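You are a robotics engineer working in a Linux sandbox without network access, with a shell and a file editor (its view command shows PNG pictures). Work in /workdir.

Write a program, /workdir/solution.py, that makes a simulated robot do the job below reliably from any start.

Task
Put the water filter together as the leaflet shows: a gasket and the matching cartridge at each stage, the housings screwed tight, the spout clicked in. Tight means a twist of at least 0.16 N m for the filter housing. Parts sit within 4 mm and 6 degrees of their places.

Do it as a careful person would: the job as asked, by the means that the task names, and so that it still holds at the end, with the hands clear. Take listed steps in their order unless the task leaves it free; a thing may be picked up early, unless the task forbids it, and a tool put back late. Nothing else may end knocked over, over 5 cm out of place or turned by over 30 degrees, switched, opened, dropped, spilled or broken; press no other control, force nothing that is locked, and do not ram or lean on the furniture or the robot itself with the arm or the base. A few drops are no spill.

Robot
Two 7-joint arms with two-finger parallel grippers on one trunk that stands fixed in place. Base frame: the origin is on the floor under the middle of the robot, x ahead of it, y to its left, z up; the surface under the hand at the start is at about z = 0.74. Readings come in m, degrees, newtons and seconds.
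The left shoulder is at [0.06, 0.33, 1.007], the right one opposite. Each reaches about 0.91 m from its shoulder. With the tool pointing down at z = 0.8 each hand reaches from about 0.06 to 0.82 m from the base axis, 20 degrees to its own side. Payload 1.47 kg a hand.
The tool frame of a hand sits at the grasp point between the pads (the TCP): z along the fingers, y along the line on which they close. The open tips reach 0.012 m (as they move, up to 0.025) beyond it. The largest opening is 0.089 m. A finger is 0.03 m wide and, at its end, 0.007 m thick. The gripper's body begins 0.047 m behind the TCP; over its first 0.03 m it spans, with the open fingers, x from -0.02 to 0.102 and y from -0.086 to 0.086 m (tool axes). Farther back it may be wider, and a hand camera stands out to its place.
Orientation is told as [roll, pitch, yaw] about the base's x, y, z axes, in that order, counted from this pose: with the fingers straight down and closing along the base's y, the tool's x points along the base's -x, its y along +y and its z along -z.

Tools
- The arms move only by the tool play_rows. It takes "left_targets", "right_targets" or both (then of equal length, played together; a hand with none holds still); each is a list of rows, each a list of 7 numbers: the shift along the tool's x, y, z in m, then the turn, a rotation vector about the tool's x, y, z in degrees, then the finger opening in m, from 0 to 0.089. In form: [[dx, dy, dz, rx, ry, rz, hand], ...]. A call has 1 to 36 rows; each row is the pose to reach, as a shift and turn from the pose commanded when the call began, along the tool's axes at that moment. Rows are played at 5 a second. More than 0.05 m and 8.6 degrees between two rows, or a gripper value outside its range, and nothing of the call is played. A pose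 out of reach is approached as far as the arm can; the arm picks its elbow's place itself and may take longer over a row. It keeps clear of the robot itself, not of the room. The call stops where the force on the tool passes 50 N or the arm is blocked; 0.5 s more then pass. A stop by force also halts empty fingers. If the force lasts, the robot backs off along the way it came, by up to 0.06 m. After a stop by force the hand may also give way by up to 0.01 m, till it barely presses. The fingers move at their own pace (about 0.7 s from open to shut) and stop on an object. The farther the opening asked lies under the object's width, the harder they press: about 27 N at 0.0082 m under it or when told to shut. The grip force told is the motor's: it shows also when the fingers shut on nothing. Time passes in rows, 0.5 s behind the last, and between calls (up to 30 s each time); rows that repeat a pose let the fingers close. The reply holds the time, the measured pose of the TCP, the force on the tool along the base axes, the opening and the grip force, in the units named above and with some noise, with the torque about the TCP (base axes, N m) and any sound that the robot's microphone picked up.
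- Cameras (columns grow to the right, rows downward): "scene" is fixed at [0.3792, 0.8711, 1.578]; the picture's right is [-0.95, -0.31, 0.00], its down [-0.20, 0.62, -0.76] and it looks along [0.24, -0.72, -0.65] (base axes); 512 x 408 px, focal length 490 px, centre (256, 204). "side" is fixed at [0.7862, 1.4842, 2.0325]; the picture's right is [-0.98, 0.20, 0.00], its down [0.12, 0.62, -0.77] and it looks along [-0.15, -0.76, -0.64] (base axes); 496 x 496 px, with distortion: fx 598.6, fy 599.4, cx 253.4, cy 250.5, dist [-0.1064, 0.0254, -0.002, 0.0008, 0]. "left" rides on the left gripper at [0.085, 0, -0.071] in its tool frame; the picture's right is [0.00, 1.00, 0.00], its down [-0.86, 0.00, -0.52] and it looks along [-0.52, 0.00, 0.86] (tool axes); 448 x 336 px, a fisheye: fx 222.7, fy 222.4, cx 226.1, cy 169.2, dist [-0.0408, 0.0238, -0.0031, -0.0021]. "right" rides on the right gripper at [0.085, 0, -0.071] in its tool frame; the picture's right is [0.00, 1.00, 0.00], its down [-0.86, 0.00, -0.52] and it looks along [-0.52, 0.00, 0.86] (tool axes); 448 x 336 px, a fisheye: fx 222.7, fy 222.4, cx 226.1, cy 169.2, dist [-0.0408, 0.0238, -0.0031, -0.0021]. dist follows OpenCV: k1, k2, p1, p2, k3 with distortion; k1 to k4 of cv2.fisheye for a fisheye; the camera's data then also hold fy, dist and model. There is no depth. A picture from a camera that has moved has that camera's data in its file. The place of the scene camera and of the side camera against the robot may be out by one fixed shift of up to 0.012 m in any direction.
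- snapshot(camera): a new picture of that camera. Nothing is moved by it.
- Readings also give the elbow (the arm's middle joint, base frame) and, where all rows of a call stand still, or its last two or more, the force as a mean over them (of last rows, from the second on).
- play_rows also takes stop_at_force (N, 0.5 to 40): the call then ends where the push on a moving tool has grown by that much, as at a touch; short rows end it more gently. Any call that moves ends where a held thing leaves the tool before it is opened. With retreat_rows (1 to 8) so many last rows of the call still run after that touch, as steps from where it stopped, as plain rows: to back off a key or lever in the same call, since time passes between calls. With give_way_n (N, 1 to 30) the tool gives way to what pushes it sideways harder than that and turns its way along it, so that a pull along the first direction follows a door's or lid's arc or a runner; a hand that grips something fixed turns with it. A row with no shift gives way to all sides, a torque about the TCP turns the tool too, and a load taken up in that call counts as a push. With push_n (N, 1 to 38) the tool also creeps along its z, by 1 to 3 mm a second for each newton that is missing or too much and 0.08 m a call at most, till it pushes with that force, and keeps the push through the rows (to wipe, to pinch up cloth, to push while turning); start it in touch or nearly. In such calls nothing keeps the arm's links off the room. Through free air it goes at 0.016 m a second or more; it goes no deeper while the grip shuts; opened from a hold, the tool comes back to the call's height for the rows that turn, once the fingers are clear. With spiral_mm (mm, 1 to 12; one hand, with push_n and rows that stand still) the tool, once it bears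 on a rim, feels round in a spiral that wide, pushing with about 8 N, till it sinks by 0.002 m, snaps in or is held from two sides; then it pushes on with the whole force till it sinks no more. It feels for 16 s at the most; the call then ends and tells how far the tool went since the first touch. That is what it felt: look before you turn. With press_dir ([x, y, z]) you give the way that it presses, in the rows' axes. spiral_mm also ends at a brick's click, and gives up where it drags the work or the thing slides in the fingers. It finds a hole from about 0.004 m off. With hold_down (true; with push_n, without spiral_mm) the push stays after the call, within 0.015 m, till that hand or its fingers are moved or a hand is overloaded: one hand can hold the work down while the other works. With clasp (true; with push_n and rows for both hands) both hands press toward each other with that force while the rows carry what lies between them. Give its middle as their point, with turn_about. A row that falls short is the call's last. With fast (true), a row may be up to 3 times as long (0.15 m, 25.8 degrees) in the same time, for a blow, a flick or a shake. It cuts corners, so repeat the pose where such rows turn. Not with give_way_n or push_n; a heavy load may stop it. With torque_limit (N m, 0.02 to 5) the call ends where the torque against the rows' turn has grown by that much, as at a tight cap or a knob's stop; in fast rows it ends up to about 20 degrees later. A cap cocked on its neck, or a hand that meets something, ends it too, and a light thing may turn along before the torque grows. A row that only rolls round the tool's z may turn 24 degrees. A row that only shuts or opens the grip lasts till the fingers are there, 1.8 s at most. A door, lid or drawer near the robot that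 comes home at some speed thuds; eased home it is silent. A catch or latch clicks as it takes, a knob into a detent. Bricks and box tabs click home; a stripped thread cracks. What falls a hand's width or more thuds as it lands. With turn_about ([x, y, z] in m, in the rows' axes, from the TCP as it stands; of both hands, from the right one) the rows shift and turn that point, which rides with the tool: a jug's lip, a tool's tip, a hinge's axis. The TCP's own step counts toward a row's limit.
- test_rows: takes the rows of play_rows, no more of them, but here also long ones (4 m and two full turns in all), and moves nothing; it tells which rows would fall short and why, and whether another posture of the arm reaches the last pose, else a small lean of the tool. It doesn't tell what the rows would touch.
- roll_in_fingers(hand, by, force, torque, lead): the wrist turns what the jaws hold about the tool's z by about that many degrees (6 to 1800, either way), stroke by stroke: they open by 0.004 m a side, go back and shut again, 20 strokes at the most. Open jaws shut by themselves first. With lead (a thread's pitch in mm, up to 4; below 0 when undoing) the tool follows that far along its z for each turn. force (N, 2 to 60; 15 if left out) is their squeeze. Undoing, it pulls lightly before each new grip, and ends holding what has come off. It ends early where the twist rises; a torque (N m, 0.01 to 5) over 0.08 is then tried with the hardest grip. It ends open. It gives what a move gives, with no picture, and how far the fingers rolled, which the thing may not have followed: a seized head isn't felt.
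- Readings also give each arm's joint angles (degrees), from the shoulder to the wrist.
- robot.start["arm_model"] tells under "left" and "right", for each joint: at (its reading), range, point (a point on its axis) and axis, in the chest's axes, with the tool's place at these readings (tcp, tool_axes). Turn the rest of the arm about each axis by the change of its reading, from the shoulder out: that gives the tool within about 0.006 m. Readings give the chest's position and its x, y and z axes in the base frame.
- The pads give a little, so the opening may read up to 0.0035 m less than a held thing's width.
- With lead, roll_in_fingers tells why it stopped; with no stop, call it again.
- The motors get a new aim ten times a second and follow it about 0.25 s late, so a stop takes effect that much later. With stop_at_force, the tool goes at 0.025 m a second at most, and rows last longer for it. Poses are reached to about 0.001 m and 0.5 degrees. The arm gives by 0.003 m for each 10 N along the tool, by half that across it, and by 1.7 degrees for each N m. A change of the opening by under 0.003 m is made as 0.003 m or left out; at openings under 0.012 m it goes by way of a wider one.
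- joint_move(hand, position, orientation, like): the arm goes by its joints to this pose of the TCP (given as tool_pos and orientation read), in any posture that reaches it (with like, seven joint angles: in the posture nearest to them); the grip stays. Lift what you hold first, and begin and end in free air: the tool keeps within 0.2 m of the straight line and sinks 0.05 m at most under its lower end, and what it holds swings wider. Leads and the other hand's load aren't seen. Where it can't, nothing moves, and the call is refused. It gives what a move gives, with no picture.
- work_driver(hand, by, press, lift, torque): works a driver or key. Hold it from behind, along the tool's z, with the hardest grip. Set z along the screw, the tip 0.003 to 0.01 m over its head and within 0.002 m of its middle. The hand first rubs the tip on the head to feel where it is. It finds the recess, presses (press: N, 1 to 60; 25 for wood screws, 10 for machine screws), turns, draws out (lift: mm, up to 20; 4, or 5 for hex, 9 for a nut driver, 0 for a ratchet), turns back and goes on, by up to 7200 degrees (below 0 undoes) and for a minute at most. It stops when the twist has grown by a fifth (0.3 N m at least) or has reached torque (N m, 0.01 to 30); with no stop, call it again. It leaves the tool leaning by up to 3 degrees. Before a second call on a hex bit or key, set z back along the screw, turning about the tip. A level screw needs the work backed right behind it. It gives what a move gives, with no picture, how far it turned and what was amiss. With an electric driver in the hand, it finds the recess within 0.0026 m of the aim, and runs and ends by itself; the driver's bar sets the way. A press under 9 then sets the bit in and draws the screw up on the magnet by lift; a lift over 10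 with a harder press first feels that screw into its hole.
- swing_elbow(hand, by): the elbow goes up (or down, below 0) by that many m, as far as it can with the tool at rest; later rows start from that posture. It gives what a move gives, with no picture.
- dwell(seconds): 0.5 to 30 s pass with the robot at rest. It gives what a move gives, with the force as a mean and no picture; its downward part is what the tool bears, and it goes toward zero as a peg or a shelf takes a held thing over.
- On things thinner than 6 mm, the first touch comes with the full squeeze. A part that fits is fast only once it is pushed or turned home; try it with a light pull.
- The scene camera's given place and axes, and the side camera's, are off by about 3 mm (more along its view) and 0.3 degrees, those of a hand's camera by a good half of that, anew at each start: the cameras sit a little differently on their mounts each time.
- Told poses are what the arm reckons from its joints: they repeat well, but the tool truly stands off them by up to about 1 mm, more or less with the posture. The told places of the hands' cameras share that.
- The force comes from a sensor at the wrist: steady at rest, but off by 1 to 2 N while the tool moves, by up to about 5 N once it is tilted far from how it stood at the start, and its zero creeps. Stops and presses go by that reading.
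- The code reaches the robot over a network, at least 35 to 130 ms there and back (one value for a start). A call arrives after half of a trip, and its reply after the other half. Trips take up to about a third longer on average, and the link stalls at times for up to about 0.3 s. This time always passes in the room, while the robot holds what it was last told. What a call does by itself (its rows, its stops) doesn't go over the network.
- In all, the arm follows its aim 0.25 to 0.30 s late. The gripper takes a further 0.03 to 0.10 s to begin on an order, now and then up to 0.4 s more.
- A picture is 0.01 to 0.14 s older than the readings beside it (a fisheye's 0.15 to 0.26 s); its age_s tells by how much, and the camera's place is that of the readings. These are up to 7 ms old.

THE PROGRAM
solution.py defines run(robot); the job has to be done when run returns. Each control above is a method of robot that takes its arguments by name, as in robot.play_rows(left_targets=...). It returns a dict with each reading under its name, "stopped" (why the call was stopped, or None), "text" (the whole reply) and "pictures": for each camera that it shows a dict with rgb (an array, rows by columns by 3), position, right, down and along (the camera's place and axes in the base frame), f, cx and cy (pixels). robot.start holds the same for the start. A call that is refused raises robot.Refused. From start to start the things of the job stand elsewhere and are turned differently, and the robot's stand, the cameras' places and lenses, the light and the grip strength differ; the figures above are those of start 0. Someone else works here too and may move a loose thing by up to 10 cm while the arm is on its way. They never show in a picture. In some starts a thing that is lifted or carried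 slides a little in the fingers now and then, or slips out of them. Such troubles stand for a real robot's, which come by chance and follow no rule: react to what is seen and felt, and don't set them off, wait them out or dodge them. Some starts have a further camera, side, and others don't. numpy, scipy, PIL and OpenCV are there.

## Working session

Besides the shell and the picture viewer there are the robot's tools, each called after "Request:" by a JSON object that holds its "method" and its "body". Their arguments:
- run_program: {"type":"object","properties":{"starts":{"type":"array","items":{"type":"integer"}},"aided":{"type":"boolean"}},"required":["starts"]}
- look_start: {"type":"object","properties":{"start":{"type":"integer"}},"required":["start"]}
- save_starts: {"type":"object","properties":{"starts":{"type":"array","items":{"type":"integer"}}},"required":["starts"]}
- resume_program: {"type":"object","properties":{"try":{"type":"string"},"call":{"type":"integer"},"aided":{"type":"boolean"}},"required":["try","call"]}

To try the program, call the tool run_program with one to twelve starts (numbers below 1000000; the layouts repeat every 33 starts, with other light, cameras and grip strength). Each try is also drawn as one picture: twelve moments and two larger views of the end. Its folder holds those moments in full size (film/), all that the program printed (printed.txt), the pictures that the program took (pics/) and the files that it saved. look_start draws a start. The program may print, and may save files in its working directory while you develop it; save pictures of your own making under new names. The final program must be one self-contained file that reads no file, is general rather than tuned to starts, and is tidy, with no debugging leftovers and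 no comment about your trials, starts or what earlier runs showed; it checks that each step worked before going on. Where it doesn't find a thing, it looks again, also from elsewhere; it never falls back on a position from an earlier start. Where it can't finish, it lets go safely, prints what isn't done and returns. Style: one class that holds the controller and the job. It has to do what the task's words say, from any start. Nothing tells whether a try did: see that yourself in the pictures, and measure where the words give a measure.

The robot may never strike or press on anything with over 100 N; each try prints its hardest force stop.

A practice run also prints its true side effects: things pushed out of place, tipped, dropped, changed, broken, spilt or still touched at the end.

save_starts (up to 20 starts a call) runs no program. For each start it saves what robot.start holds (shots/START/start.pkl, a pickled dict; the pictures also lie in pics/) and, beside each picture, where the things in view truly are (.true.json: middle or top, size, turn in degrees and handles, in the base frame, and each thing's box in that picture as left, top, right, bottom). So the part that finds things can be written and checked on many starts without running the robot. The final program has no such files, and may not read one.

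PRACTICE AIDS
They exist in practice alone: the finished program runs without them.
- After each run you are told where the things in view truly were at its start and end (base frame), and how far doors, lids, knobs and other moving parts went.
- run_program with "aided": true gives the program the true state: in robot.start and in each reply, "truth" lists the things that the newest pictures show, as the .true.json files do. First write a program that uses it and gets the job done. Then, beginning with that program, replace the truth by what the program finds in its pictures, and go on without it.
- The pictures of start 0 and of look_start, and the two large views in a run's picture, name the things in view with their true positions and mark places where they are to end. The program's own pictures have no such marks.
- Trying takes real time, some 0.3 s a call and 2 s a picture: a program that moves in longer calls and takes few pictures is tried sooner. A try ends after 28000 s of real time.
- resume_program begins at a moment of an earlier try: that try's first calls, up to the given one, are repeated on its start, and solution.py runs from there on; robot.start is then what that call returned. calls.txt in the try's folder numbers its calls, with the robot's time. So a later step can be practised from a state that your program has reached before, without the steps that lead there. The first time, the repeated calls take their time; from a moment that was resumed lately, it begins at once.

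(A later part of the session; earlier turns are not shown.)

Request:
{"method": "run_program", "body": {"starts": [381,382,383,384,385,386,387,388,389,390,391,392]}}

```text
start 381: the program ran to its end; ended at 1228 s after 706 calls; force stops 0; side effects: none; picture: runs/071_start381/film.png
truly, at the start (base frame, m): rubber gasket middle [0.653, 0.351, 0.755], turned -89.0 degrees; sediment cartridge middle [0.749, 0.289, 0.791], turned 94.0 degrees; rubber gasket middle [0.654, 0.263, 0.755], turned -89.0 degrees; carbon cartridge middle [0.725, 0.192, 0.791], turned 52.0 degrees; rubber gasket middle [0.656, 0.175, 0.755], turned -89.0 degrees; mineral cartridge middle [0.737, 0.352, 0.791], turned -89.0 degrees; filter housing middle [0.747, -0.324, 0.804], turned -87.0 degrees; filter housing middle [0.753, -0.412, 0.804], turned -87.0 degrees; filter housing middle [0.713, -0.513, 0.773], turned -1.0 degrees; gooseneck spout middle [0.64, -0.375, 0.837], turned -86.0 degrees
truly, at the end (base frame, m): rubber gasket middle [0.647, 0.056, 0.775], turned -92.0 degrees; sediment cartridge middle [0.648, 0.056, 0.835], turned 4.0 degrees; rubber gasket middle [0.644, -0.031, 0.775], turned -92.0 degrees; carbon cartridge middle [0.644, -0.032, 0.835], turned 28.0 degrees; rubber gasket middle [0.64, -0.12, 0.775], turned -107.0 degrees; mineral cartridge middle [0.641, -0.119, 0.835], turned -32.0 degrees; filter housing middle [0.647, 0.056, 0.838], turned -85.0 degrees; filter housing middle [0.644, -0.032, 0.838], turned -128.0 degrees; filter housing middle [0.641, -0.119, 0.838], turned 140.0 degrees; gooseneck spout middle [0.61, -0.195, 0.867], turned -91.0 degrees
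truly, parts that move: tall freezer door turns from 0 (shut) to 112 (open) degrees: 0 at the start, 0 to 0 on the way, 0 at the end
Trouble: the mineral slipped out of the fingers.
Trouble: the sediment slipped out of the fingers.
Trouble: the housing slipped out of the fingers.
The water filter is put together.

start 382: the program ran to its end; ended at 1115 s after 605 calls; force stops 0; side effects: none; picture: runs/071_start382/film.png
truly, at the start (base frame, m): rubber gasket middle [0.669, 0.464, 0.755], turned -92.0 degrees; sediment cartridge middle [0.734, 0.344, 0.791], turned -4.0 degrees; rubber gasket middle [0.666, 0.376, 0.755], turned -92.0 degrees; carbon cartridge middle [0.747, 0.285, 0.791], turned -92.0 degrees; rubber gasket middle [0.663, 0.288, 0.755], turned -92.0 degrees; mineral cartridge middle [0.753, 0.461, 0.791], turned -92.0 degrees; filter housing middle [0.768, -0.249, 0.804], turned 164.0 degrees; filter housing middle [0.738, -0.345, 0.804], turned -104.0 degrees; filter housing middle [0.64, -0.41, 0.804], turned -162.0 degrees; gooseneck spout middle [0.642, -0.276, 0.837], turned -104.0 degrees; filter base middle [0.645, 0.038, 0.772], turned -90.0 degrees; parts tray middle [0.709, -0.338, 0.759], turned -104.0 degrees
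truly, at the end (base frame, m): rubber gasket middle [0.647, 0.157, 0.775], turned -138.0 degrees; sediment cartridge middle [0.647, 0.156, 0.835], turned -20.0 degrees; rubber gasket middle [0.643, 0.068, 0.775], turned -122.0 degrees; carbon cartridge middle [0.643, 0.068, 0.835], turned -137.0 degrees; rubber gasket middle [0.64, -0.019, 0.775], turned -93.0 degrees; mineral cartridge middle [0.64, -0.019, 0.835], turned -152.0 degrees; filter housing middle [0.647, 0.156, 0.838], turned -162.0 degrees; filter housing middle [0.643, 0.068, 0.838], turned -87.0 degrees; filter housing middle [0.64, -0.02, 0.838], turned -52.0 degrees; gooseneck spout middle [0.608, -0.095, 0.867], turned -91.0 degrees
Trouble: the mineral slipped out of the fingers.
Trouble: the cartridge doesn't go down to its seat.
The water filter is put together.

start 383: the program ran to its end; ended at 860 s after 437 calls; force stops 0; side effects: none; picture: runs/071_start383/film.png
truly, at the start (base frame, m): rubber gasket middle [0.666, 0.421, 0.755], turned -96.0 degrees; sediment cartridge middle [0.741, 0.325, 0.791], turned -96.0 degrees; rubber gasket middle [0.658, 0.333, 0.755], turned -96.0 degrees; carbon cartridge middle [0.742, 0.211, 0.791], turned 169.0 degrees; rubber gasket middle [0.649, 0.246, 0.755], turned -96.0 degrees; mineral cartridge middle [0.741, 0.401, 0.791], turned 156.0 degrees; filter housing middle [0.743, -0.248, 0.804], turned 94.0 degrees; filter housing middle [0.739, -0.342, 0.804], turned -80.0 degrees; filter housing middle [0.755, -0.429, 0.804], turned -80.0 degrees; gooseneck spout middle [0.623, -0.318, 0.837], turned -80.0 degrees; filter base middle [0.645, -0.012, 0.772], turned -90.0 degrees; parts tray middle [0.699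, 0.329, 0.746], turned -96.0 degrees
truly, at the end (base frame, m): rubber gasket middle [0.648, 0.107, 0.775], turned -136.0 degrees; sediment cartridge middle [0.648, 0.107, 0.835], turned -121.0 degrees; rubber gasket middle [0.645, 0.019, 0.775], turned -91.0 degrees; carbon cartridge middle [0.645, 0.019, 0.835], turned 144.0 degrees; rubber gasket middle [0.644, -0.07, 0.775], turned -106.0 degrees; mineral cartridge middle [0.644, -0.069, 0.835], turned 118.0 degrees; filter housing middle [0.647, 0.107, 0.838], turned 120.0 degrees; filter housing middle [0.646, 0.019, 0.838], turned 5.0 degrees; filter housing middle [0.644, -0.069, 0.838], turned -40.0 degrees; gooseneck spout middle [0.614, -0.145, 0.867], turned -90.0 degrees
The water filter is put together.

start 384: the program ran to its end; ended at 1009 s after 554 calls; force stops 0; side effects: none; picture: runs/071_start384/film.png
truly, at the start (base frame, m): rubber gasket middle [0.662, 0.392, 0.755], turned -91.0 degrees; sediment cartridge middle [0.745, 0.303, 0.791], turned -91.0 degrees; rubber gasket middle [0.661, 0.304, 0.755], turned -91.0 degrees; carbon cartridge middle [0.755, 0.241, 0.791], turned -97.0 degrees; rubber gasket middle [0.66, 0.216, 0.755], turned -91.0 degrees; mineral cartridge middle [0.731, 0.382, 0.791], turned 126.0 degrees; filter housing middle [0.727, -0.258, 0.773], turned -143.0 degrees; filter housing middle [0.735, -0.341, 0.804], turned -90.0 degrees; filter housing middle [0.735, -0.429, 0.804], turned -90.0 degrees; gooseneck spout middle [0.625, -0.297, 0.837], turned -90.0 degrees
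truly, at the end (base frame, m): rubber gasket middle [0.647, 0.107, 0.775], turned -92.0 degrees; sediment cartridge middle [0.647, 0.107, 0.835], turned -107.0 degrees; rubber gasket middle [0.644, 0.019, 0.775], turned -92.0 degrees; carbon cartridge middle [0.645, 0.019, 0.835], turned -125.0 degrees; rubber gasket middle [0.642, -0.069, 0.775], turned -106.0 degrees; mineral cartridge middle [0.642, -0.069, 0.835], turned -166.0 degrees; filter housing middle [0.642, -0.069, 0.838], turned -160.0 degrees; filter housing middle [0.647, 0.107, 0.838], turned -100.0 degrees; filter housing middle [0.644, 0.019, 0.838], turned -40.0 degrees; gooseneck spout middle [0.612, -0.145, 0.867], turned -90.0 degrees
Trouble: the mineral slipped out of the fingers.
Trouble: the carbon slipped out of the fingers.
The water filter is put together.

start 385: the program ran to its end; ended at 881 s after 468 calls; force stops 0; side effects: none; picture: runs/071_start385/film.png
truly, at the start (base frame, m): rubber gasket middle [0.663, 0.404, 0.755], turned -90.0 degrees; sediment cartridge middle [0.768, 0.352, 0.791], turned 8.0 degrees; rubber gasket middle [0.663, 0.316, 0.755], turned -90.0 degrees; carbon cartridge middle [0.726, 0.297, 0.791], turned -9.0 degrees; rubber gasket middle [0.663, 0.228, 0.755], turned -90.0 degrees; mineral cartridge middle [0.747, 0.404, 0.791], turned -90.0 degrees; filter housing middle [0.765, -0.276, 0.804], turned -107.0 degrees; filter housing middle [0.685, -0.356, 0.773], turned 18.0 degrees; filter housing middle [0.647, -0.43, 0.804], turned -79.0 degrees; gooseneck spout middle [0.647, -0.285, 0.837], turned -107.0 degrees
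truly, at the end (base frame, m): rubber gasket middle [0.646, 0.105, 0.775], turned -135.0 degrees; sediment cartridge middle [0.645, 0.105, 0.835], turned -22.0 degrees; rubber gasket middle [0.644, 0.017, 0.775], turned -121.0 degrees; carbon cartridge middle [0.644, 0.018, 0.835], turned -40.0 degrees; rubber gasket middle [0.644, -0.07, 0.775], turned -16.0 degrees; mineral cartridge middle [0.643, -0.07, 0.835], turned 120.0 degrees; filter housing middle [0.646, 0.106, 0.838], turned -99.0 degrees; filter housing middle [0.643, -0.07, 0.838], turned 141.0 degrees; filter housing middle [0.644, 0.018, 0.838], turned -26.0 degrees; gooseneck spout middle [0.614, -0.146, 0.867], turned -90.0 degrees
Trouble: the left arm was stopped: stopped in row 3 (left hand): the held thing left the tool; the commanded pose is now the measured one.
The water filter is put together.

start 386: the program ran to its end; ended at 1359 s after 742 calls; force stops 0; side effects: none; picture: runs/071_start386/film.png
truly, at the start (base frame, m): rubber gasket middle [0.664, 0.398, 0.755], turned -89.0 degrees; sediment cartridge middle [0.755, 0.334, 0.791], turned 104.0 degrees; rubber gasket middle [0.665, 0.31, 0.755], turned -89.0 degrees; carbon cartridge middle [0.766, 0.22, 0.791], turned -71.0 degrees; rubber gasket middle [0.667, 0.222, 0.755], turned -89.0 degrees; mineral cartridge middle [0.748, 0.399, 0.791], turned -89.0 degrees; filter housing middle [0.738, -0.286, 0.804], turned -86.0 degrees; filter housing middle [0.745, -0.374, 0.804], turned -86.0 degrees; filter housing middle [0.673, -0.424, 0.773], turned 95.0 degrees; gooseneck spout middle [0.632, -0.338, 0.837], turned -86.0 degrees
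truly, at the end (base frame, m): rubber gasket middle [0.645, 0.105, 0.775], turned -91.0 degrees; sediment cartridge middle [0.645, 0.105, 0.835], turned 88.0 degrees; rubber gasket middle [0.644, 0.017, 0.775], turned -91.0 degrees; carbon cartridge middle [0.644, 0.017, 0.835], turned -86.0 degrees; rubber gasket middle [0.642, -0.072, 0.775], turned -106.0 degrees; mineral cartridge middle [0.643, -0.071, 0.835], turned -76.0 degrees; filter housing middle [0.645, 0.105, 0.838], turned -84.0 degrees; filter housing middle [0.644, 0.017, 0.838], turned -42.0 degrees; filter housing middle [0.642, -0.071, 0.838], turned -162.0 degrees; gooseneck spout middle [0.569, -0.226, 0.755], turned 133.0 degrees
Trouble: the mineral slipped out of the fingers.
Trouble: the spout slipped out of the fingers.
Trouble: there is no way to take the spout.
Trouble: there is no way to take the spout.
Trouble: there is no way to take the spout.
Trouble: there is no way to take the spout.
Trouble: there is no way to take the spout.
Trouble: there is no way to take the spout.
Trouble: there is no way to take the spout.
Trouble: there is no way to take the spout.
Trouble: there is no way to take the spout.
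Not done: click the spout in.

start 387: the program ran to its end; ended at 944 s after 518 calls; force stops 0; side effects: none; picture: runs/071_start387/film.png
truly, at the start (base frame, m): rubber gasket middle [0.697, 0.45, 0.755], turned -100.0 degrees; sediment cartridge middle [0.765, 0.349, 0.791], turned -100.0 degrees; rubber gasket middle [0.682, 0.363, 0.755], turned -100.0 degrees; carbon cartridge middle [0.751, 0.262, 0.791], turned -100.0 degrees; rubber gasket middle [0.668, 0.276, 0.755], turned -100.0 degrees; mineral cartridge middle [0.791, 0.4, 0.791], turned 94.0 degrees; filter housing middle [0.75, -0.253, 0.804], turned -95.0 degrees; filter housing middle [0.742, -0.341, 0.804], turned -95.0 degrees; filter housing middle [0.747, -0.429, 0.804], turned -8.0 degrees; gooseneck spout middle [0.636, -0.288, 0.837], turned -95.0 degrees; filter base middle [0.645, -0.012, 0.772], turned -90.0 degrees
truly, at the end (base frame, m): rubber gasket middle [0.649, 0.107, 0.775], turned -137.0 degrees; sediment cartridge middle [0.648, 0.107, 0.835], turned -107.0 degrees; rubber gasket middle [0.645, 0.019, 0.775], turned -152.0 degrees; carbon cartridge middle [0.646, 0.019, 0.835], turned -107.0 degrees; rubber gasket middle [0.644, -0.069, 0.775], turned -107.0 degrees; mineral cartridge middle [0.644, -0.07, 0.835], turned 33.0 degrees; filter housing middle [0.648, 0.107, 0.838], turned -87.0 degrees; filter housing middle [0.646, 0.019, 0.838], turned -11.0 degrees; filter housing middle [0.644, -0.069, 0.838], turned 17.0 degrees; gooseneck spout middle [0.613, -0.145, 0.867], turned -90.0 degrees
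Trouble: the mineral slipped out of the fingers.
Trouble: the carbon slipped out of the fingers.
The water filter is put together.

start 388: the program ran to its end; ended at 1202 s after 675 calls; force stops 0; side effects: none; picture: runs/071_start388/film.png
truly, at the start (base frame, m): rubber gasket middle [0.659, 0.426, 0.755], turned -86.0 degrees; sediment cartridge middle [0.759, 0.32, 0.791], turned 58.0 degrees; rubber gasket middle [0.665, 0.338, 0.755], turned -86.0 degrees; carbon cartridge middle [0.755, 0.256, 0.791], turned -86.0 degrees; rubber gasket middle [0.671, 0.251, 0.755], turned -86.0 degrees; mineral cartridge middle [0.756, 0.456, 0.791], turned -38.0 degrees; filter housing middle [0.715, -0.248, 0.773], turned 1.0 degrees; filter housing middle [0.743, -0.355, 0.804], turned -95.0 degrees; filter housing middle [0.662, -0.451, 0.804], turned 102.0 degrees; gooseneck spout middle [0.637, -0.301, 0.837], turned -95.0 degrees
truly, at the end (base frame, m): rubber gasket middle [0.644, 0.106, 0.775], turned -90.0 degrees; sediment cartridge middle [0.645, 0.106, 0.835], turned -135.0 degrees; rubber gasket middle [0.644, 0.018, 0.775], turned -91.0 degrees; carbon cartridge middle [0.644, 0.018, 0.835], turned -71.0 degrees; rubber gasket middle [0.642, -0.07, 0.775], turned -105.0 degrees; mineral cartridge middle [0.643, -0.07, 0.835], turned -87.0 degrees; filter housing middle [0.642, -0.07, 0.838], turned -143.0 degrees; filter housing middle [0.645, 0.106, 0.838], turned -53.0 degrees; filter housing middle [0.644, 0.018, 0.838], turned 159.0 degrees; gooseneck spout middle [0.613, -0.146, 0.867], turned -90.0 degrees
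Trouble: the carbon slipped out of the fingers.
Trouble: the carbon slipped out of the fingers.
Trouble: the carbon is not where it was.
Trouble: the sediment slipped out of the fingers.
The water filter is put together.

start 389: the program ran to its end; ended at 1059 s after 597 calls; force stops 0; side effects: none; picture: runs/071_start389/film.png
truly, at the start (base frame, m): rubber gasket middle [0.667, 0.404, 0.755], turned -87.0 degrees; sediment cartridge middle [0.767, 0.366, 0.791], turned 146.0 degrees; rubber gasket middle [0.672, 0.316, 0.755], turned -87.0 degrees; carbon cartridge middle [0.761, 0.233, 0.791], turned -87.0 degrees; rubber gasket middle [0.677, 0.228, 0.755], turned -87.0 degrees; mineral cartridge middle [0.747, 0.43, 0.791], turned 56.0 degrees; filter housing middle [0.754, -0.299, 0.804], turned -90.0 degrees; filter housing middle [0.754, -0.387, 0.804], turned -90.0 degrees; filter housing middle [0.716, -0.464, 0.773], turned 178.0 degrees; gooseneck spout middle [0.644, -0.343, 0.837], turned -90.0 degrees; tall freezer door middle [0.599, -0.899, 0.744], turned to 0.0 degrees (shut 0.0, open 112.0)
truly, at the end (base frame, m): rubber gasket middle [0.649, 0.107, 0.775], turned -138.0 degrees; sediment cartridge middle [0.649, 0.107, 0.835], turned 135.0 degrees; rubber gasket middle [0.645, 0.019, 0.775], turned -123.0 degrees; carbon cartridge middle [0.646, 0.019, 0.835], turned -107.0 degrees; rubber gasket middle [0.642, -0.069, 0.775], turned -108.0 degrees; mineral cartridge middle [0.642, -0.069, 0.835], turned 28.0 degrees; filter housing middle [0.649, 0.107, 0.838], turned -85.0 degrees; filter housing middle [0.645, 0.019, 0.838], turned -25.0 degrees; filter housing middle [0.641, -0.069, 0.838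], turned -146.0 degrees; gooseneck spout middle [0.609, -0.144, 0.867], turned -92.0 degrees
truly, parts that move: tall freezer door turns from 0 (shut) to 112 (open) degrees: 0 at the start, 0 to 0 on the way, 0 at the end
Trouble: the left arm was stopped: stopped in row 8 (left hand): the held thing left the tool; the commanded pose is now the measured one.
Trouble: the sediment slipped out of the fingers.
The water filter is put together.

start 390: the program ran to its end; ended at 895 s after 473 calls; force stops 0; side effects: none; picture: runs/071_start390/film.png
truly, at the start (base frame, m): rubber gasket middle [0.666, 0.424, 0.755], turned -94.0 degrees; sediment cartridge middle [0.737, 0.312, 0.791], turned 148.0 degrees; rubber gasket middle [0.661, 0.336, 0.755], turned -94.0 degrees; carbon cartridge middle [0.753, 0.224, 0.791], turned 12.0 degrees; rubber gasket middle [0.655, 0.249, 0.755], turned -94.0 degrees; mineral cartridge middle [0.726, 0.375, 0.791], turned -110.0 degrees; filter housing middle [0.735, -0.253, 0.804], turned -90.0 degrees; filter housing middle [0.721, -0.344, 0.773], turned 155.0 degrees; filter housing middle [0.735, -0.429, 0.804], turned -90.0 degrees; gooseneck spout middle [0.625, -0.297, 0.837], turned -90.0 degrees; filter base middle [0.645, -0.012, 0.772], turned -90.0 degrees
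truly, at the end (base frame, m): rubber gasket middle [0.646, 0.108, 0.775], turned -121.0 degrees; sediment cartridge middle [0.646, 0.108, 0.835], turned 121.0 degrees; rubber gasket middle [0.644, 0.019, 0.775], turned -93.0 degrees; carbon cartridge middle [0.645, 0.02, 0.835], turned -15.0 degrees; rubber gasket middle [0.644, -0.068, 0.775], turned -106.0 degrees; mineral cartridge middle [0.644, -0.069, 0.835], turned 103.0 degrees; filter housing middle [0.646, 0.107, 0.838], turned -54.0 degrees; filter housing middle [0.644, -0.069, 0.838], turned -158.0 degrees; filter housing middle [0.645, 0.019, 0.838], turned -38.0 degrees; gooseneck spout middle [0.614, -0.145, 0.867], turned -90.0 degrees
The water filter is put together.

start 391: the program ran to its end; ended at 1130 s after 654 calls; force stops 0; side effects: none; picture: runs/071_start391/film.png
truly, at the start (base frame, m): rubber gasket middle [0.67, 0.42, 0.755], turned -93.0 degrees; sediment cartridge middle [0.73, 0.345, 0.791], turned -156.0 degrees; rubber gasket middle [0.665, 0.332, 0.755], turned -93.0 degrees; carbon cartridge middle [0.726, 0.264, 0.791], turned 142.0 degrees; rubber gasket middle [0.661, 0.244, 0.755], turned -93.0 degrees; mineral cartridge middle [0.754, 0.415, 0.791], turned -93.0 degrees; filter housing middle [0.722, -0.262, 0.773], turned -176.0 degrees; filter housing middle [0.748, -0.355, 0.804], turned -80.0 degrees; filter housing middle [0.74, -0.447, 0.773], turned 174.0 degrees; gooseneck spout middle [0.632, -0.331, 0.837], turned -80.0 degrees
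truly, at the end (base frame, m): rubber gasket middle [0.648, 0.108, 0.775], turned -137.0 degrees; sediment cartridge middle [0.648, 0.107, 0.835], turned 177.0 degrees; rubber gasket middle [0.644, 0.019, 0.775], turned -152.0 degrees; carbon cartridge middle [0.645, 0.019, 0.835], turned 149.0 degrees; rubber gasket middle [0.642, -0.068, 0.775], turned -17.0 degrees; mineral cartridge middle [0.642, -0.069, 0.835], turned -142.0 degrees; filter housing middle [0.645, 0.019, 0.838], turned -142.0 degrees; filter housing middle [0.648, 0.107, 0.838], turned -43.0 degrees; filter housing middle [0.642, -0.069, 0.838], turned -145.0 degrees; gooseneck spout middle [0.611, -0.145, 0.867], turned -90.0 degrees
Trouble: the carbon slipped out of the fingers.
Trouble: the carbon slipped out of the fingers.
Trouble: the housing is not where it was.
The water filter is put together.

start 392: the program ran to its end; ended at 1037 s after 574 calls; force stops 0; side effects: none; picture: runs/071_start392/film.png
truly, at the start (base frame, m): rubber gasket middle [0.678, 0.402, 0.755], turned -94.0 degrees; sediment cartridge middle [0.755, 0.309, 0.791], turned -94.0 degrees; rubber gasket middle [0.671, 0.315, 0.755], turned -94.0 degrees; carbon cartridge middle [0.768, 0.242, 0.791], turned 26.0 degrees; rubber gasket middle [0.665, 0.227, 0.755], turned -94.0 degrees; mineral cartridge middle [0.751, 0.363, 0.791], turned -161.0 degrees; filter housing middle [0.736, -0.275, 0.804], turned -87.0 degrees; filter housing middle [0.74, -0.363, 0.804], turned -87.0 degrees; filter housing middle [0.725, -0.441, 0.773], turned 15.0 degrees; gooseneck spout middle [0.628, -0.325, 0.837], turned -87.0 degrees
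truly, at the end (base frame, m): rubber gasket middle [0.643, 0.105, 0.775], turned -121.0 degrees; sediment cartridge middle [0.644, 0.105, 0.835], turned 44.0 degrees; rubber gasket middle [0.642, 0.017, 0.775], turned -91.0 degrees; carbon cartridge middle [0.642, 0.017, 0.835], turned -1.0 degrees; rubber gasket middle [0.641, -0.071, 0.775], turned -106.0 degrees; mineral cartridge middle [0.641, -0.071, 0.835], turned 75.0 degrees; filter housing middle [0.644, 0.105, 0.838], turned -86.0 degrees; filter housing middle [0.642, 0.017, 0.838], turned -43.0 degrees; filter housing middle [0.641, -0.071, 0.838], turned -66.0 degrees; gooseneck spout middle [0.611, -0.147, 0.867], turned -89.0 degrees
Trouble: the sediment slipped out of the fingers.
Trouble: the housing is not where it was.
The water filter is put together.
```

View /workdir/runs/071_start386/film.png

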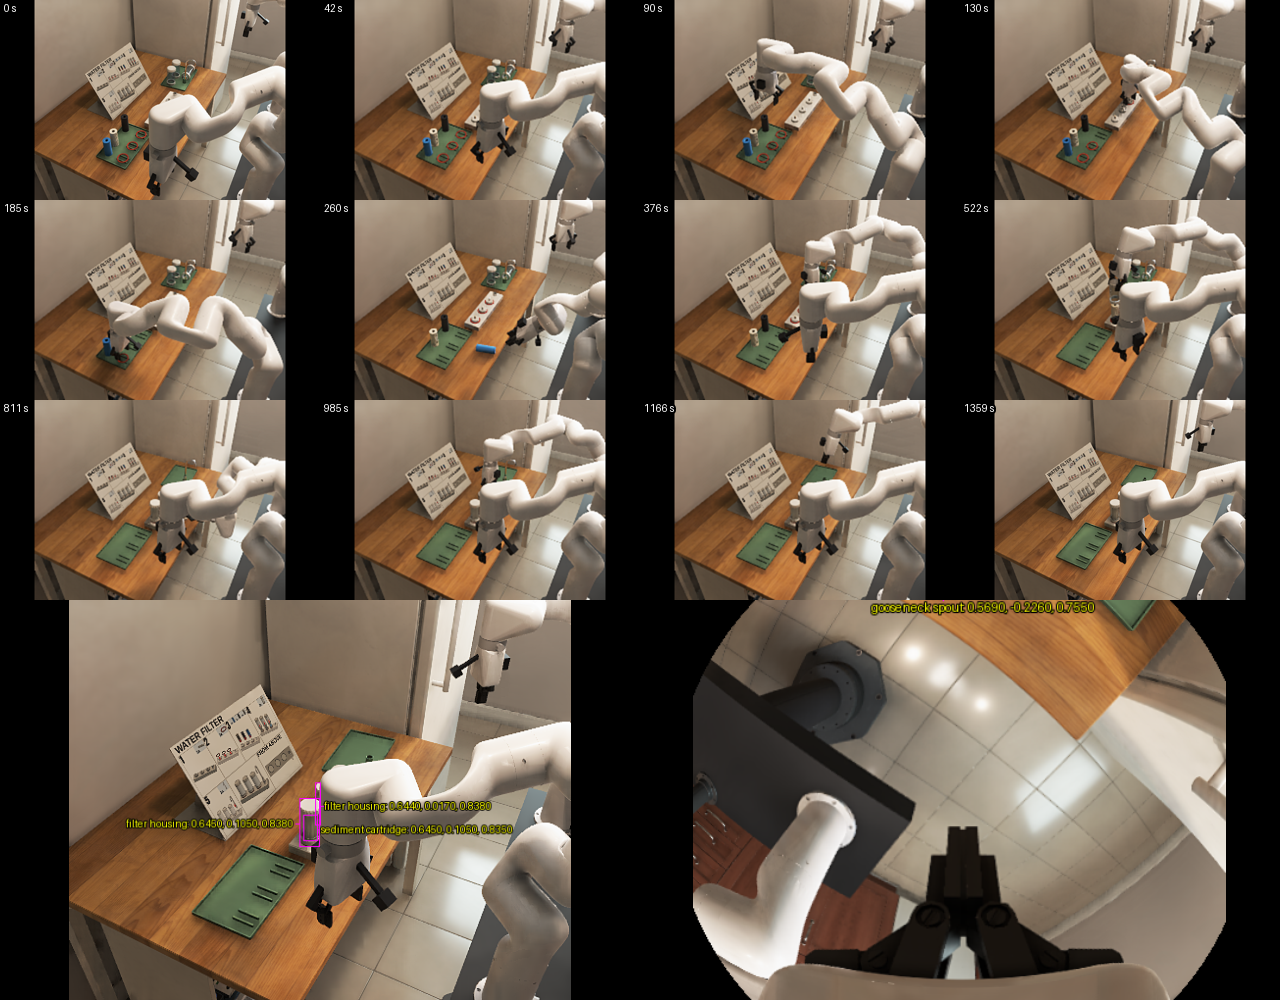

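```bash
cd /workdir; ls runs/071_start386 | head; head -5 runs/071_start386/calls.txt; grep -c . runs/071_start386/calls.txt; for d in runs/071_start*; do echo $d $(grep -c "left the tool" $d/calls.txt); done; sed -n 420,900p solution.py
```

```text
calls.txt
film
film.png
pics
printed.txt
solution.py
1 0.1 s test_rows
2 1.6 s play_rows
3 1.7 s test_rows
4 6.5 s play_rows
5 11.3 s play_rows
742
runs/071_start381 0
runs/071_start382 0
runs/071_start383 0
runs/071_start384 0
runs/071_start385 0
runs/071_start386 0
runs/071_start387 0
runs/071_start388 0
runs/071_start389 0
runs/071_start390 0
runs/071_start391 0
runs/071_start392 0
    for side in (1, -1):
        root = list(product((-0.016, 0.016), side * np.array([half - 0.001, half + 0.018]), [tip - 0.046]))
        blocks.append(root + list(product((-0.016, 0.016), side * np.array([half - 0.001, half + 0.008]), [tip])))
        blocks.append(root + list(product((-0.012, 0.012), side * np.array([0.03, knuckle]), (tip - 0.07, -0.075))))
    return [np.array(block) for block in blocks]


def remount(view, change):
    """Shifts and turns the camera on its hand by a small change, told in the tool's axes."""
    frame = view.pose[1]
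    view.eye = view.eye + frame @ change[:3]
    view.axes = Rotation.from_rotvec(frame @ change[3:]).as_matrix() @ view.axes


def in_sight(view, points, others):
    """How far each point is in the picture, clear of the gripper and not behind one of the other things."""
    way = points[:, None] + np.arange(0.004, 0.16, 0.005)[:, None] * unit(view.eye - points)[:, None]
    clear = np.all([(distance_to(thing, way) > 0).all(1) for thing in others], 0)
    return clear & (sample(view.free, project(view, points)) > 0.99)


def silhouette(part, view, others):
    """The points of the part's outline that are in sight, the way out at each, and their share of the whole."""
    points, out, shown = outline(SHAPES[part.kind], part.foot, part.axes, view.eye)
    seen = in_sight(view, points[shown], others)
    if part.kind == "housing":
        seen &= in_sight(view, points[shown], [new_part("cap", *pose_of(part))])
    return points[shown][seen], out[shown][seen], seen.sum() / (len(seen) + 1)


def find_edges(view, mix, points, out, reach):
    """Looks `reach` pixels to both sides of each point for the edge.

    Gives the size of a pixel there, the edge's offset in pixels, and how much it is to be trusted.
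    """
    pixels = project(view, points)
    across = project(view, points + 1e-4 * out) - pixels
    pixel_size = 1e-4 / np.linalg.norm(across, axis=-1)
    steps = np.arange(-reach - 1, reach + 1.1, 0.5)
    lines = pixels[:, None] + steps[:, None] * unit(across)[:, None]
    profile = gaussian_filter1d(sample(view.rgb, lines), 1.0, axis=1)
    slope = profile[:, :-2] - profile[:, 2:]
    slope = np.linalg.norm(slope, axis=-1) if mix is None else slope @ mix
    steps, rows = steps[1:-1], np.arange(len(points))
    best = 1 + np.argmax((slope * (1 - 0.6 * (steps / reach) ** 2))[:, 1:-1], 1)
    before, peak, after = (slope[rows, best + k] for k in (-1, 0, 1))
    offset = steps[best] + np.clip(0.25 * (after - before) / np.maximum(2 * peak - before - after, 1e-3), -0.5, 0.5)
    free = sample(view.free, lines[rows, best + 1]) * sample(view.free, pixels)
    return pixel_size, offset, ramp(peak, 3, 12) * (free > 0.99)


def refine(part, views, spread, reaches=(5, 3, 2, 2), others=(), frame=np.eye(3), camera_spread=0.0):
    """Moves the part until its outline lies on the edges in the views.

    `spread` tells how far it may be off: along the axes of `frame`, and round them in degrees.
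    With a `camera_spread` the camera's mounting is fitted too, and its change is returned.
    """
    spread = np.r_[spread[:3], np.radians(spread[3:]), 0.3, camera_spread * np.repeat([0.002, 0.004], 3)] + 1e-9
    total = np.zeros(13)
    for reach in reaches:
        pivot, lines = middle(part), []
        for view in views:
            (points, out, _), tool = silhouette(part, view, others), view.pose[1]
            if len(points):
                pixel_size, offset, trust = find_edges(view, MIX.get(part.kind), points, out, reach)
                effects = np.c_[out @ frame, np.cross(points - pivot, out) @ frame, pixel_size,
                                -out @ tool, -np.cross(points - view.eye, out) @ tool] / pixel_size[:, None]
                lines.append(np.c_[effects * spread, offset, trust])
        if not lines:
            break
        effects, offset, trust = np.split(np.vstack(lines), [13, 14], axis=1)
        miss = offset
        for tolerance in np.geomspace(reach, 0.15 * reach, 6):
            weighted = effects * trust / (1 + (miss / tolerance) ** 2) ** 2
            step = np.linalg.solve(weighted.T @ effects + np.eye(13), (weighted * offset).sum(0) - total)
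            miss = offset - effects @ step[:, None]
        total = (total + step) * (np.arange(13) != 6)
        step *= spread
        swing = Rotation.from_rotvec(frame @ step[3:6]).as_matrix()
        part.foot, part.axes = pivot + frame @ step[:3] + swing @ (part.foot - pivot), swing @ part.axes
        for view in views if camera_spread else ():
            remount(view, step[7:])
    return (total * spread)[7:]


def evidence(part, views, others=()):
    """How well the views bear the part out.

    Gives the share of its outline that is in sight, the share of that with an edge right on it,
    and how sharply the part's colour ends there.
    """
    colour, mix = COLOUR[part.kind], MIX.get(part.kind)
    shares, scores = [], [np.zeros((1, 2))]
    for view in views:
        points, out, share = silhouette(part, view, others)
        shares.append(share)
        if len(points):
            _, offset, trust = find_edges(view, mix, points, out, 2)
            inner = sample(view.maps[colour], project(view, points - 0.0025 * out))
            outer = sample(view.maps[colour], project(view, points + 0.005 * out))
            scores.append(np.c_[trust * (abs(offset) < 1), inner - outer])
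    return (max(shares), *np.vstack(scores).mean(0))


def score_of(part, views, others):
    share, edges, contrast = evidence(part, views, others)
    return (edges + contrast / 2) * (share > 0.15)


def best_fit(parts, views, spread, others, frame=np.eye(3)):
    """Fits each guess to the views and gives the one that explains the most; the first is the likeliest beforehand."""
    def merit(part):
        refine(part, views, spread, (5, 3, 2, 2), others, frame)
        share, edges, contrast = evidence(part, views, others)
        return share * (edges + contrast / 2 - 0.2 + 0.05 * (part is parts[0]))

    return max(parts, key=merit)


def resting_poses(kind):
    """The ways in which a thing can rest on the table, a tray or the base: (height of its foot, axes)."""
    yaws = [turn(UP, yaw) for yaw in np.arange(0, 360, 7.5)]
    if kind in ("base", "tray"):
        return [(TABLE, turn(UP, yaw)) for yaw in np.arange(-48, 49, 3) * (1 if kind == "base" else 1.9)]
    if kind == "gasket":
        return [(z, np.eye(3)) for z in (RIB_TOP, TRAY_FLOOR - 0.002, BASE_TOP)]
    if kind == "spout":
        on_its_side = [(height, turn([way, 0, 0], tilt)) for way in (1, -1)
                       for height, tilt in ((0.008, 90), (0.022, 96), (0.036, 100), (0.05, 105), (0.005, 80))]
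        on_its_nozzle = [(height, turn([0, -1, 0], tilt)) for height, tilt in ((0.054, 86), (0.038, 79))]
        return [(TABLE + height, yaw @ axes) for yaw in yaws for height, axes in on_its_side + on_its_nozzle]
    radius, length = SIZE[kind]
    lying = [(TRAY_FLOOR - 0.001 + radius, yaw @ turn([0, -1, 0], 90)) for yaw in yaws]
    propped_up = [(TABLE + 0.32 * length + 0.94 * radius, yaw @ turn([0, -1, 0], 110)) for yaw in yaws]
    return [(TRAY_FLOOR - 0.001, np.eye(3))] + lying[:48 if kind == "housing" else 24] + propped_up


def spouts_in_holder(tray):
    """The ways in which the spout can stand in its holder: right down, or caught higher up and leaning."""
    return [moved(new_part("spout", SPOUT_HOLDER + rise * UP + (lean - 2) * 0.0003 * heading(yaw),
                           turn(UP, yaw) @ turn([0, -1, 0], lean)), pose_of(tray))
            for yaw in (0, 20, -20) for rise in (0, 0.008, 0.016) for lean in (2, 6, 11, 16) if rise or lean == 2]


def guesses(kind, views, low, high, step=0.004):
    """Resting poses between two corners of the table, from the one that fits the views best on down."""
    xs, ys = (np.arange(a - 0.14, b + 0.14, step) for a, b in zip(low, high))
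    grid = np.stack([*np.meshgrid(xs, ys, indexing="ij"), np.zeros((len(xs), len(ys)))], -1)
    eye = np.mean([view.eye for view in views], 0) - at_height((np.array(low) + high) / 2, 0)

    @cache
    def plane(level):
        pixels = [project(view, grid + level * step * UP) for view in views]
        free = [sample(view.free, p) for view, p in zip(views, pixels)]
        seen = sum(sample(view.maps[COLOUR[kind]], p) * f for view, p, f in zip(views, pixels, free))
        return seen / np.maximum(sum(free), min(2, len(views)))

    found = []
    for z, axes in resting_poses(kind):
        centre = at_height(middle(new_part(kind, z * UP, axes)), 0)
        points, out, shown = outline(SHAPES[kind], z * UP - centre, axes, eye)
        score = np.zeros(grid.shape[:2], np.float32)
        for depth, sign in ((-0.003, 1), (0.007, -1)):
            for i, j, level in ((points + depth * out)[shown] / step).round().astype(int):
                score += sign * np.roll(plane(level), (-i, -j), (0, 1))
        score *= ((grid[..., :2] >= low) & (grid[..., :2] <= high)).all(-1) / shown.sum()
        peaks = (score == cv2.dilate(score, np.ones((7, 7)))) & (score > 0.1)
        found += [(s, new_part(kind, p + z * UP - centre, axes)) for s, p in zip(score[peaks], grid[peaks])]
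    return sorted(found, key=lambda entry: -entry[0])


def ribbing(housing, view, height, others):
    """Above zero where the housing's band at this height shows the cap's 22 ribs, below where it is smooth."""
    angles = bearing((view.eye - along(housing, height)) @ housing.axes) + np.arange(-70, 71)
    line = along(housing, height) + 0.0285 * heading(angles) @ housing.axes.T
    band = line + np.linspace(-0.003, 0.003, 7)[:, None, None] * housing.axes[:, 2]
    ripple = np.log(sample(view.rgb, project(view, band)).mean((0, 2)) + 4)
    for _ in range(2):
        ripple = ripple - gaussian_filter1d(ripple, 4)
    depth = abs(gaussian_filter1d(ripple * np.exp(22j * np.radians(angles)), 12))[20:-20]
    seen = gaussian_filter1d(1.0 * in_sight(view, line, others), 12)[20:-20] > 0.95
    return np.log(0.1 + np.median(depth[seen]) / 0.0028) if seen.sum() > 25 else 0.0


def has_cap_at_foot(housing, views, others):
    """Whether a lying housing has been taken for the wrong way round."""
    return sum(ribbing(housing, view, 0.008, others) - ribbing(housing, view, 0.113, others) for view in views) > 0


def is_lying_housing(part):
    return part.kind == "housing" and lean_of(part) > 45

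class FilterAssembler:
    """The controller of both arms, what they see, and the job."""

    def __init__(self, robot):
        self.robot = robot
        self.readings = dict(robot.start)
        self.aim = {hand: self.pose(hand) for hand in HANDS}
        self.opening = {hand: WIDE_OPEN for hand in HANDS}
        self.load = {hand: None for hand in HANDS}
        self.mounting = {hand: np.zeros(6) for hand in HANDS}
        self.table_middle = 0.0
        self.base = None
        self.loose = []
        self.fitted = []
        self.cartridges = CARTRIDGES
        self.last_seen = np.zeros(3)
        self.viewpoints = VIEWPOINTS
        self.rolled = dict.fromkeys(STAGES, 0.0)
        self.setbacks = []
        self.heard = ""

    # ------------------------------------------------------------------ readings and rows

    def pose(self, hand):
        angles = Rotation.from_euler("xyz", self.readings[hand + "_orientation"], degrees=True)
        return np.array(self.readings[hand + "_tool_pos"], float), angles.as_matrix() @ FINGERS_DOWN

    def gap(self, hand):
        return self.readings[hand + "_finger_gap"]

    def joints(self, hand):
        return self.readings[hand + "_joint angles"]

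    def held(self, hand):
        """The hand's load where it is now."""
        return moved(self.load[hand], self.pose(hand))

    def command(self, name, **arguments):
        reply = getattr(self.robot, name)(**arguments)
        self.readings.update(reply)
        self.heard += str(reply.get("heard", ""))
        return reply

    def rows(self, hand, poses):
        start, axes = self.aim[hand]
        rows, last = [], np.zeros(3)
        for p, frame in poses:
            swing = Rotation.from_matrix(axes.T @ frame).as_rotvec(degrees=True)
            last = min((swing, swing - 360 * unit(swing)), key=lambda v: np.linalg.norm(v - last))
            rows.append([*map(float, axes.T @ (p - start)), *map(float, last), float(self.opening[hand])])
        return rows

    def follow(self, hand, poses, **options):
        """Plays the poses as rows. The reply tells under "arrived" whether the last one was reached."""
        while True:
            rows = self.rows(hand, poses[:36])
            count = next((i for i, row in enumerate(rows) if np.linalg.norm(row[3:6]) > 165), len(rows))
            reply = self.command("play_rows", **{hand + "_targets": rows[:count]}, **options)
            self.aim[hand], poses = poses[count - 1], poses[count:]
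            reply["arrived"] = not reply["stopped"] and self.lag(hand) < 4
            if reply["stopped"] or "push_n" in options or self.lag(hand) > 1.5:
                self.aim[hand] = self.pose(hand)
            self.check_load(hand)
            if reply["stopped"] and (not options or self.load[hand] and "held thing left" in reply["stopped"]):
                raise RuntimeError(f"the {hand} arm was stopped: {reply['stopped']}")
            if not poses or not reply["arrived"]:
                return reply

    def grips(self, hand):
        return self.readings[hand + "_finger_force"] > 0.9 and self.gap(hand) > 0.004

    def check_load(self, hand):
        part = self.load[hand]
        if part and not self.grips(hand):
            self.command("dwell", seconds=1.0)
            if not self.grips(hand):
                self.last_seen, self.load[hand] = self.held(hand).foot, None
                raise RuntimeError(f"the {part.kind} slipped out of the fingers")

    def lag(self, hand):
        """How far the tool stands from its aim, in millimetres or in degrees."""
        (p, frame), (aim, aim_frame) = self.pose(hand), self.aim[hand]
        return max(1000 * np.linalg.norm(p - aim), np.degrees(Rotation.from_matrix(frame.T @ aim_frame).magnitude()))

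    def glide(self, hand, p=None, frame=None, step=0.03, rest=0, **options):
        """A short straight move, then `rest` rows standing still."""
        start, axes = self.aim[hand]
        shift = np.zeros(3) if p is None else p - start
        swing = np.zeros(3) if frame is None else Rotation.from_matrix(axes.T @ frame).as_rotvec()
        count = int(max(1, np.ceil(np.linalg.norm(shift) / step), np.ceil(np.degrees(np.linalg.norm(swing)) / 7)))
        poses = [(start + shift * t, axes @ Rotation.from_rotvec(swing * t).as_matrix())
                 for t in np.arange(1, count + 1) / count]
        return self.follow(hand, poses + poses[-1:] * rest, **options)

    def shift(self, hand, by, **options):
        return self.glide(hand, self.aim[hand][0] + by, **options)

    def settle(self, hand, p, frame):
        """Goes to a pose nearby, and makes up for what the arm misses it by."""
        self.glide(hand, p, frame, step=0.015, rest=2)
        for _ in range(3):
            miss = p - self.pose(hand)[0]
            if np.linalg.norm(miss) < 0.0003:
                break
            self.shift(hand, miss, rest=2)

    def set_fingers(self, hand, opening, rest=2):
        self.opening[hand] = opening
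        return self.glide(hand, rest=rest)

    def down(self, hand):
        """The way down in the tool's axes."""
        return [float(v) for v in -self.aim[hand][1][2]]

    # ------------------------------------------------------------------ reach and room

    @staticmethod
    def wrist(hand, p, fingers):
        """How far the arm is stretched, and the way from the tool's axis to the wrist joint."""
        arm = p - WRIST_LENGTH * fingers - SHOULDER[hand]
        inward = unit(np.cross(np.cross(UP, arm), fingers))
        return np.linalg.norm(arm + WRIST_OFFSET * inward, axis=-1), inward

    @staticmethod
    def crosswise(hand, p, fingers):
        """How far the fingers point across the arm's plane; at 1 the wrist locks."""
        return abs((unit(np.cross(UP, p - WRIST_LENGTH * fingers - SHOULDER[hand])) * fingers).sum(-1))

    def reaches(self, hand, p, frame):
        return self.wrist(hand, p, frame[:, 2])[0] <= MAX_STRETCH

    def twist(self, hand, p, frame):
        """The roll of the tool against the arm; the last joint has its stops near 0 and 360."""
        inward = self.wrist(hand, p, frame[:, 2])[1]
        return np.degrees(np.arctan2(-np.cross(inward, frame[:, 0]) @ frame[:, 2], inward @ frame[:, 0])) % 360

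    def twist_now(self, hand):
        twist = self.twist(hand, *self.aim[hand])
        by_joint = 180 + self.joints(hand)[6] * side_of(hand)
        return twist + 360 * round((by_joint - twist) / 360)

    def clearance(self, hand, poses, spheres, ignore=None):
        """The least room at each pose round these spheres, which ride with the tool, and round the wrist joint."""
        places, frames = (np.array(column) for column in zip(*poses))
        fingers = frames[:, :, 2]
        inward = self.wrist(hand, places, fingers)[1]
        joint = places - WRIST_LENGTH * fingers + WRIST_OFFSET * inward
        wrist = np.stack([joint, joint + WRIST_BULGE * side_of(hand) * np.cross(fingers, inward)], 1)
        points = np.hstack([places[:, None] + spheres[:, :3] @ frames.transpose(0, 2, 1), wrist])
        return (self.room(points, ignore) - np.r_[spheres[:, 3], WRIST_RADIUS, WRIST_RADIUS]).min(1)

    def bulk(self, hand):
        """The gripper and its load as spheres."""
        if self.load[hand]:
            return np.vstack([gripper_spheres(self.gap(hand)), part_spheres(self.load[hand])])
        return gripper_spheres(self.opening[hand])

    def room(self, points, ignore=None):
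        """The distance from each point to the table, the leaflet, the fridge or the nearest known thing."""
        x, y, z = np.moveaxis(points - [0, self.table_middle, 0], -1, 0)
        furniture = [prism_distance(TABLE_FRONT - x, z, 0, TABLE),
                     prism_distance(np.maximum(LEAFLET_FOOT + 0.01 - x, abs(y) - 0.35), z, 0, TABLE + 0.27),
                     prism_distance(np.maximum(TABLE_FRONT + 0.07 - x, y + TABLE_HALF_WIDTH + 0.01), z, 0, 2)]
        return np.min(furniture + [distance_to(thing, points) for thing in self.things(ignore)], 0)

    def things(self, but=None):
        """Everything that is known to stand on the table."""
        fitted = [moved(part, pose_of(self.base)) for part in self.fitted if part is not but]
        return [thing for thing in (self.base, *self.loose) if thing and thing is not but] + fitted

    def on_base(self, y, z, x=0.0):
        return self.base.foot + self.base.axes @ [x, y, z - TABLE]

    def seat(self, kind, y):
        """A part as it sits in its place on the base."""
        return new_part(kind, self.on_base(y, HEIGHTS[kind][1]), self.base.axes)

    # ------------------------------------------------------------------ travelling

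    def leg(self, hand, start, end, step, angle_step):
        """Evenly spaced poses from one (position, finger direction, twist) to another."""
        def poses_at(shares):
            p, fingers, twist = (a + (b - a) * shares[:, None] for a, b in zip(start, end))
            fingers = unit(fingers)
            inward = self.wrist(hand, p, fingers)[1]
            x = np.cos(np.radians(twist)) * inward - np.sin(np.radians(twist)) * np.cross(fingers, inward)
            return p, np.stack([x, np.cross(fingers, x), fingers], -1)

        shares = np.linspace(0, 1, 61)
        p, frames = poses_at(shares)
        turns = np.degrees(Rotation.from_matrix(frames[:-1].transpose(0, 2, 1) @ frames[1:]).magnitude())
        effort = np.r_[0, np.cumsum(np.maximum(np.linalg.norm(p[1] - p[0]) / step, turns / angle_step) + 1e-9)]
        marks = np.linspace(0, effort[-1], int(np.ceil(effort[-1])) + 1)[1:]
        return list(zip(*poses_at(np.interp(marks, effort, shares))))

    def drawn_in(self, hand, p, fingers, stretch=MAX_STRETCH - 0.004):
        """The point moved towards the shoulder until the arm reaches it with no more than this stretch."""
        while self.wrist(hand, p, fingers)[0] > stretch:
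            p = p + 0.005 * unit(at_height(SHOULDER[hand] - p, 0))
        return p

    def detours(self, hand):
        """The load's detours in the order of choice. A cartridge keeps over the tray's floor and shuns its ribs."""
        part = self.held(hand)
        track = part.foot + lattice(np.linspace(-0.12, 0, 41), np.linspace(-0.02, 0.02, 14), [0], 0)[:, :3]
        bumps = {y: np.mean(abs(self.floor_under(track + [0, y, 0]) - TRAY_FLOOR) > 0.001) for y in DETOURS}
        return sorted(DETOURS, key=lambda y: abs(y) + 2 * bumps[y] * (part.kind in CARTRIDGES))

    def routes(self, hand, start, end, aside, rises):
        """Ways from start to end: straight, over the top, or round by the table's front; after a step aside."""
        rounds = list(product(self.detours(hand), LANES)) if self.load[hand] and not aside else [(0, LANES[-1])]
        for way in heading(np.arange(0, 360, 45.0 if aside else 360.0)):
            out = (start[0] + aside * way, *start[1:])
            yield [start, out, end]
            for height in max(start[0][2], end[0][2]) + np.array(rises):
                first, last = [(self.drawn_in(hand, at_height(p, height), fingers), fingers, twist)
                               for p, fingers, twist in (out, end)]
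                yield [start, out, first, last, end]
                for detour, lane in rounds:
                    beside = (self.drawn_in(hand, first[0] + [0, detour, 0], first[1]), *first[1:])
                    before = [(np.array([lane if self.load[hand] else min(p[0], lane), *p[1:]]), fingers, twist)
                              for p, fingers, twist in (beside, last)]
                    yield [start, out, first, beside, *before, last, end]

    def route_is_free(self, hand, route, margin):
        """Whether the route is in reach and keeps the margin; near its ends, a share of the room that there is."""
        bulk = self.bulk(hand)
        ends = [self.clearance(hand, self.leg(hand, stop, stop, 1, 1), bulk)[0] for stop in (route[0], route[-1])]
        if ends[1] < 0:
            return False
        for a, b in zip(route, route[1:]):
            poses = self.leg(hand, a, b, 0.012, 5)
            places, fingers = np.array([p for p, _ in poses]), np.array([frame[:, 2] for _, frame in poses])
            needed = np.full(len(poses), margin)
            for stop, room in zip((route[0], route[-1]), ends):
                sideways = np.linalg.norm((places - stop[0])[:, :2], axis=1)
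                needed = np.minimum(needed, min(0.6 * room, room - 0.001) + 0.2 * np.maximum(sideways - 0.02, 0))
            if (self.wrist(hand, places, fingers)[0].max() > MAX_STRETCH + 0.004
                    or self.crosswise(hand, places, fingers).max() > 0.9
                    or (self.clearance(hand, poses, bulk) < needed).any()):
                return False
        return True

    def arm_can(self, hand, poses):
        picks = np.unique(np.linspace(0, len(poses) - 1, 30).round().astype(int))
        reply = self.robot.test_rows(**{hand + "_targets": self.rows(hand, [poses[i] for i in picks])})
        return "fall short" not in reply["text"]

    def travel(self, hand, p, frame):
        """Takes the tool to the pose by a way that is free and in reach. Tells whether it got there."""
        if not self.load[hand] and self.is_contorted(hand):
            self.straighten(hand)
        now = self.twist_now(hand)
        twist = self.twist(hand, p, frame)
        twists = sorted((t for t in (twist - 360, twist, twist + 360) if -10 < t < 370), key=lambda t: abs(t - now))
        start = (self.aim[hand][0], self.aim[hand][1][:, 2], now)
        for (margin, *manner), twist in product(LOADED_MANNERS if self.load[hand] else EMPTY_MANNERS, twists):
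            free = (route for route in self.routes(hand, start, (p, frame[:, 2], twist), *manner)
                    if self.route_is_free(hand, route, margin))
            for route, _ in zip(free, range(5)):
                poses = []
                for a, b in zip(route, route[1:]):
                    if np.linalg.norm(a[0] - b[0]) > 1e-4 or a[2] != b[2] or b is route[-1]:
                        poses += self.leg(hand, a, b, 0.022 if self.load[hand] else 0.045, 8)
                        poses.append(poses[-1])
                if self.arm_can(hand, poses):
                    return self.follow(hand, poses)["arrived"]
        return False

    def swing_to(self, hand, p, frame):
        """Goes to the pose by the joints, into the posture with the elbow on top. Only for free air."""
        side = side_of(hand)
        like = [-side * bearing(p - SHOULDER[hand]), 25, 0, 90, 0, 65, side * (self.twist(hand, p, frame) - 180)]
        angles = Rotation.from_matrix(frame @ FINGERS_DOWN).as_euler("xyz", degrees=True)
        try:
            reply = self.command("joint_move", hand=hand, position=[float(v) for v in p],
                                 orientation=[float(v) for v in angles], like=[float(v) for v in like])
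        except self.robot.Refused:
            return False
        self.aim[hand] = (p, frame)
        if reply["stopped"] or self.lag(hand) > 1:
            self.aim[hand] = self.pose(hand)
        if reply["stopped"]:
            raise RuntimeError(f"the {hand} arm was stopped: {reply['stopped']}")
        return True

    def is_contorted(self, hand):
        """Whether the elbow or the wrist has turned over, or would on the way to pointing down."""
        _, _, upper_arm, _, forearm, wrist, _ = self.joints(hand)
```

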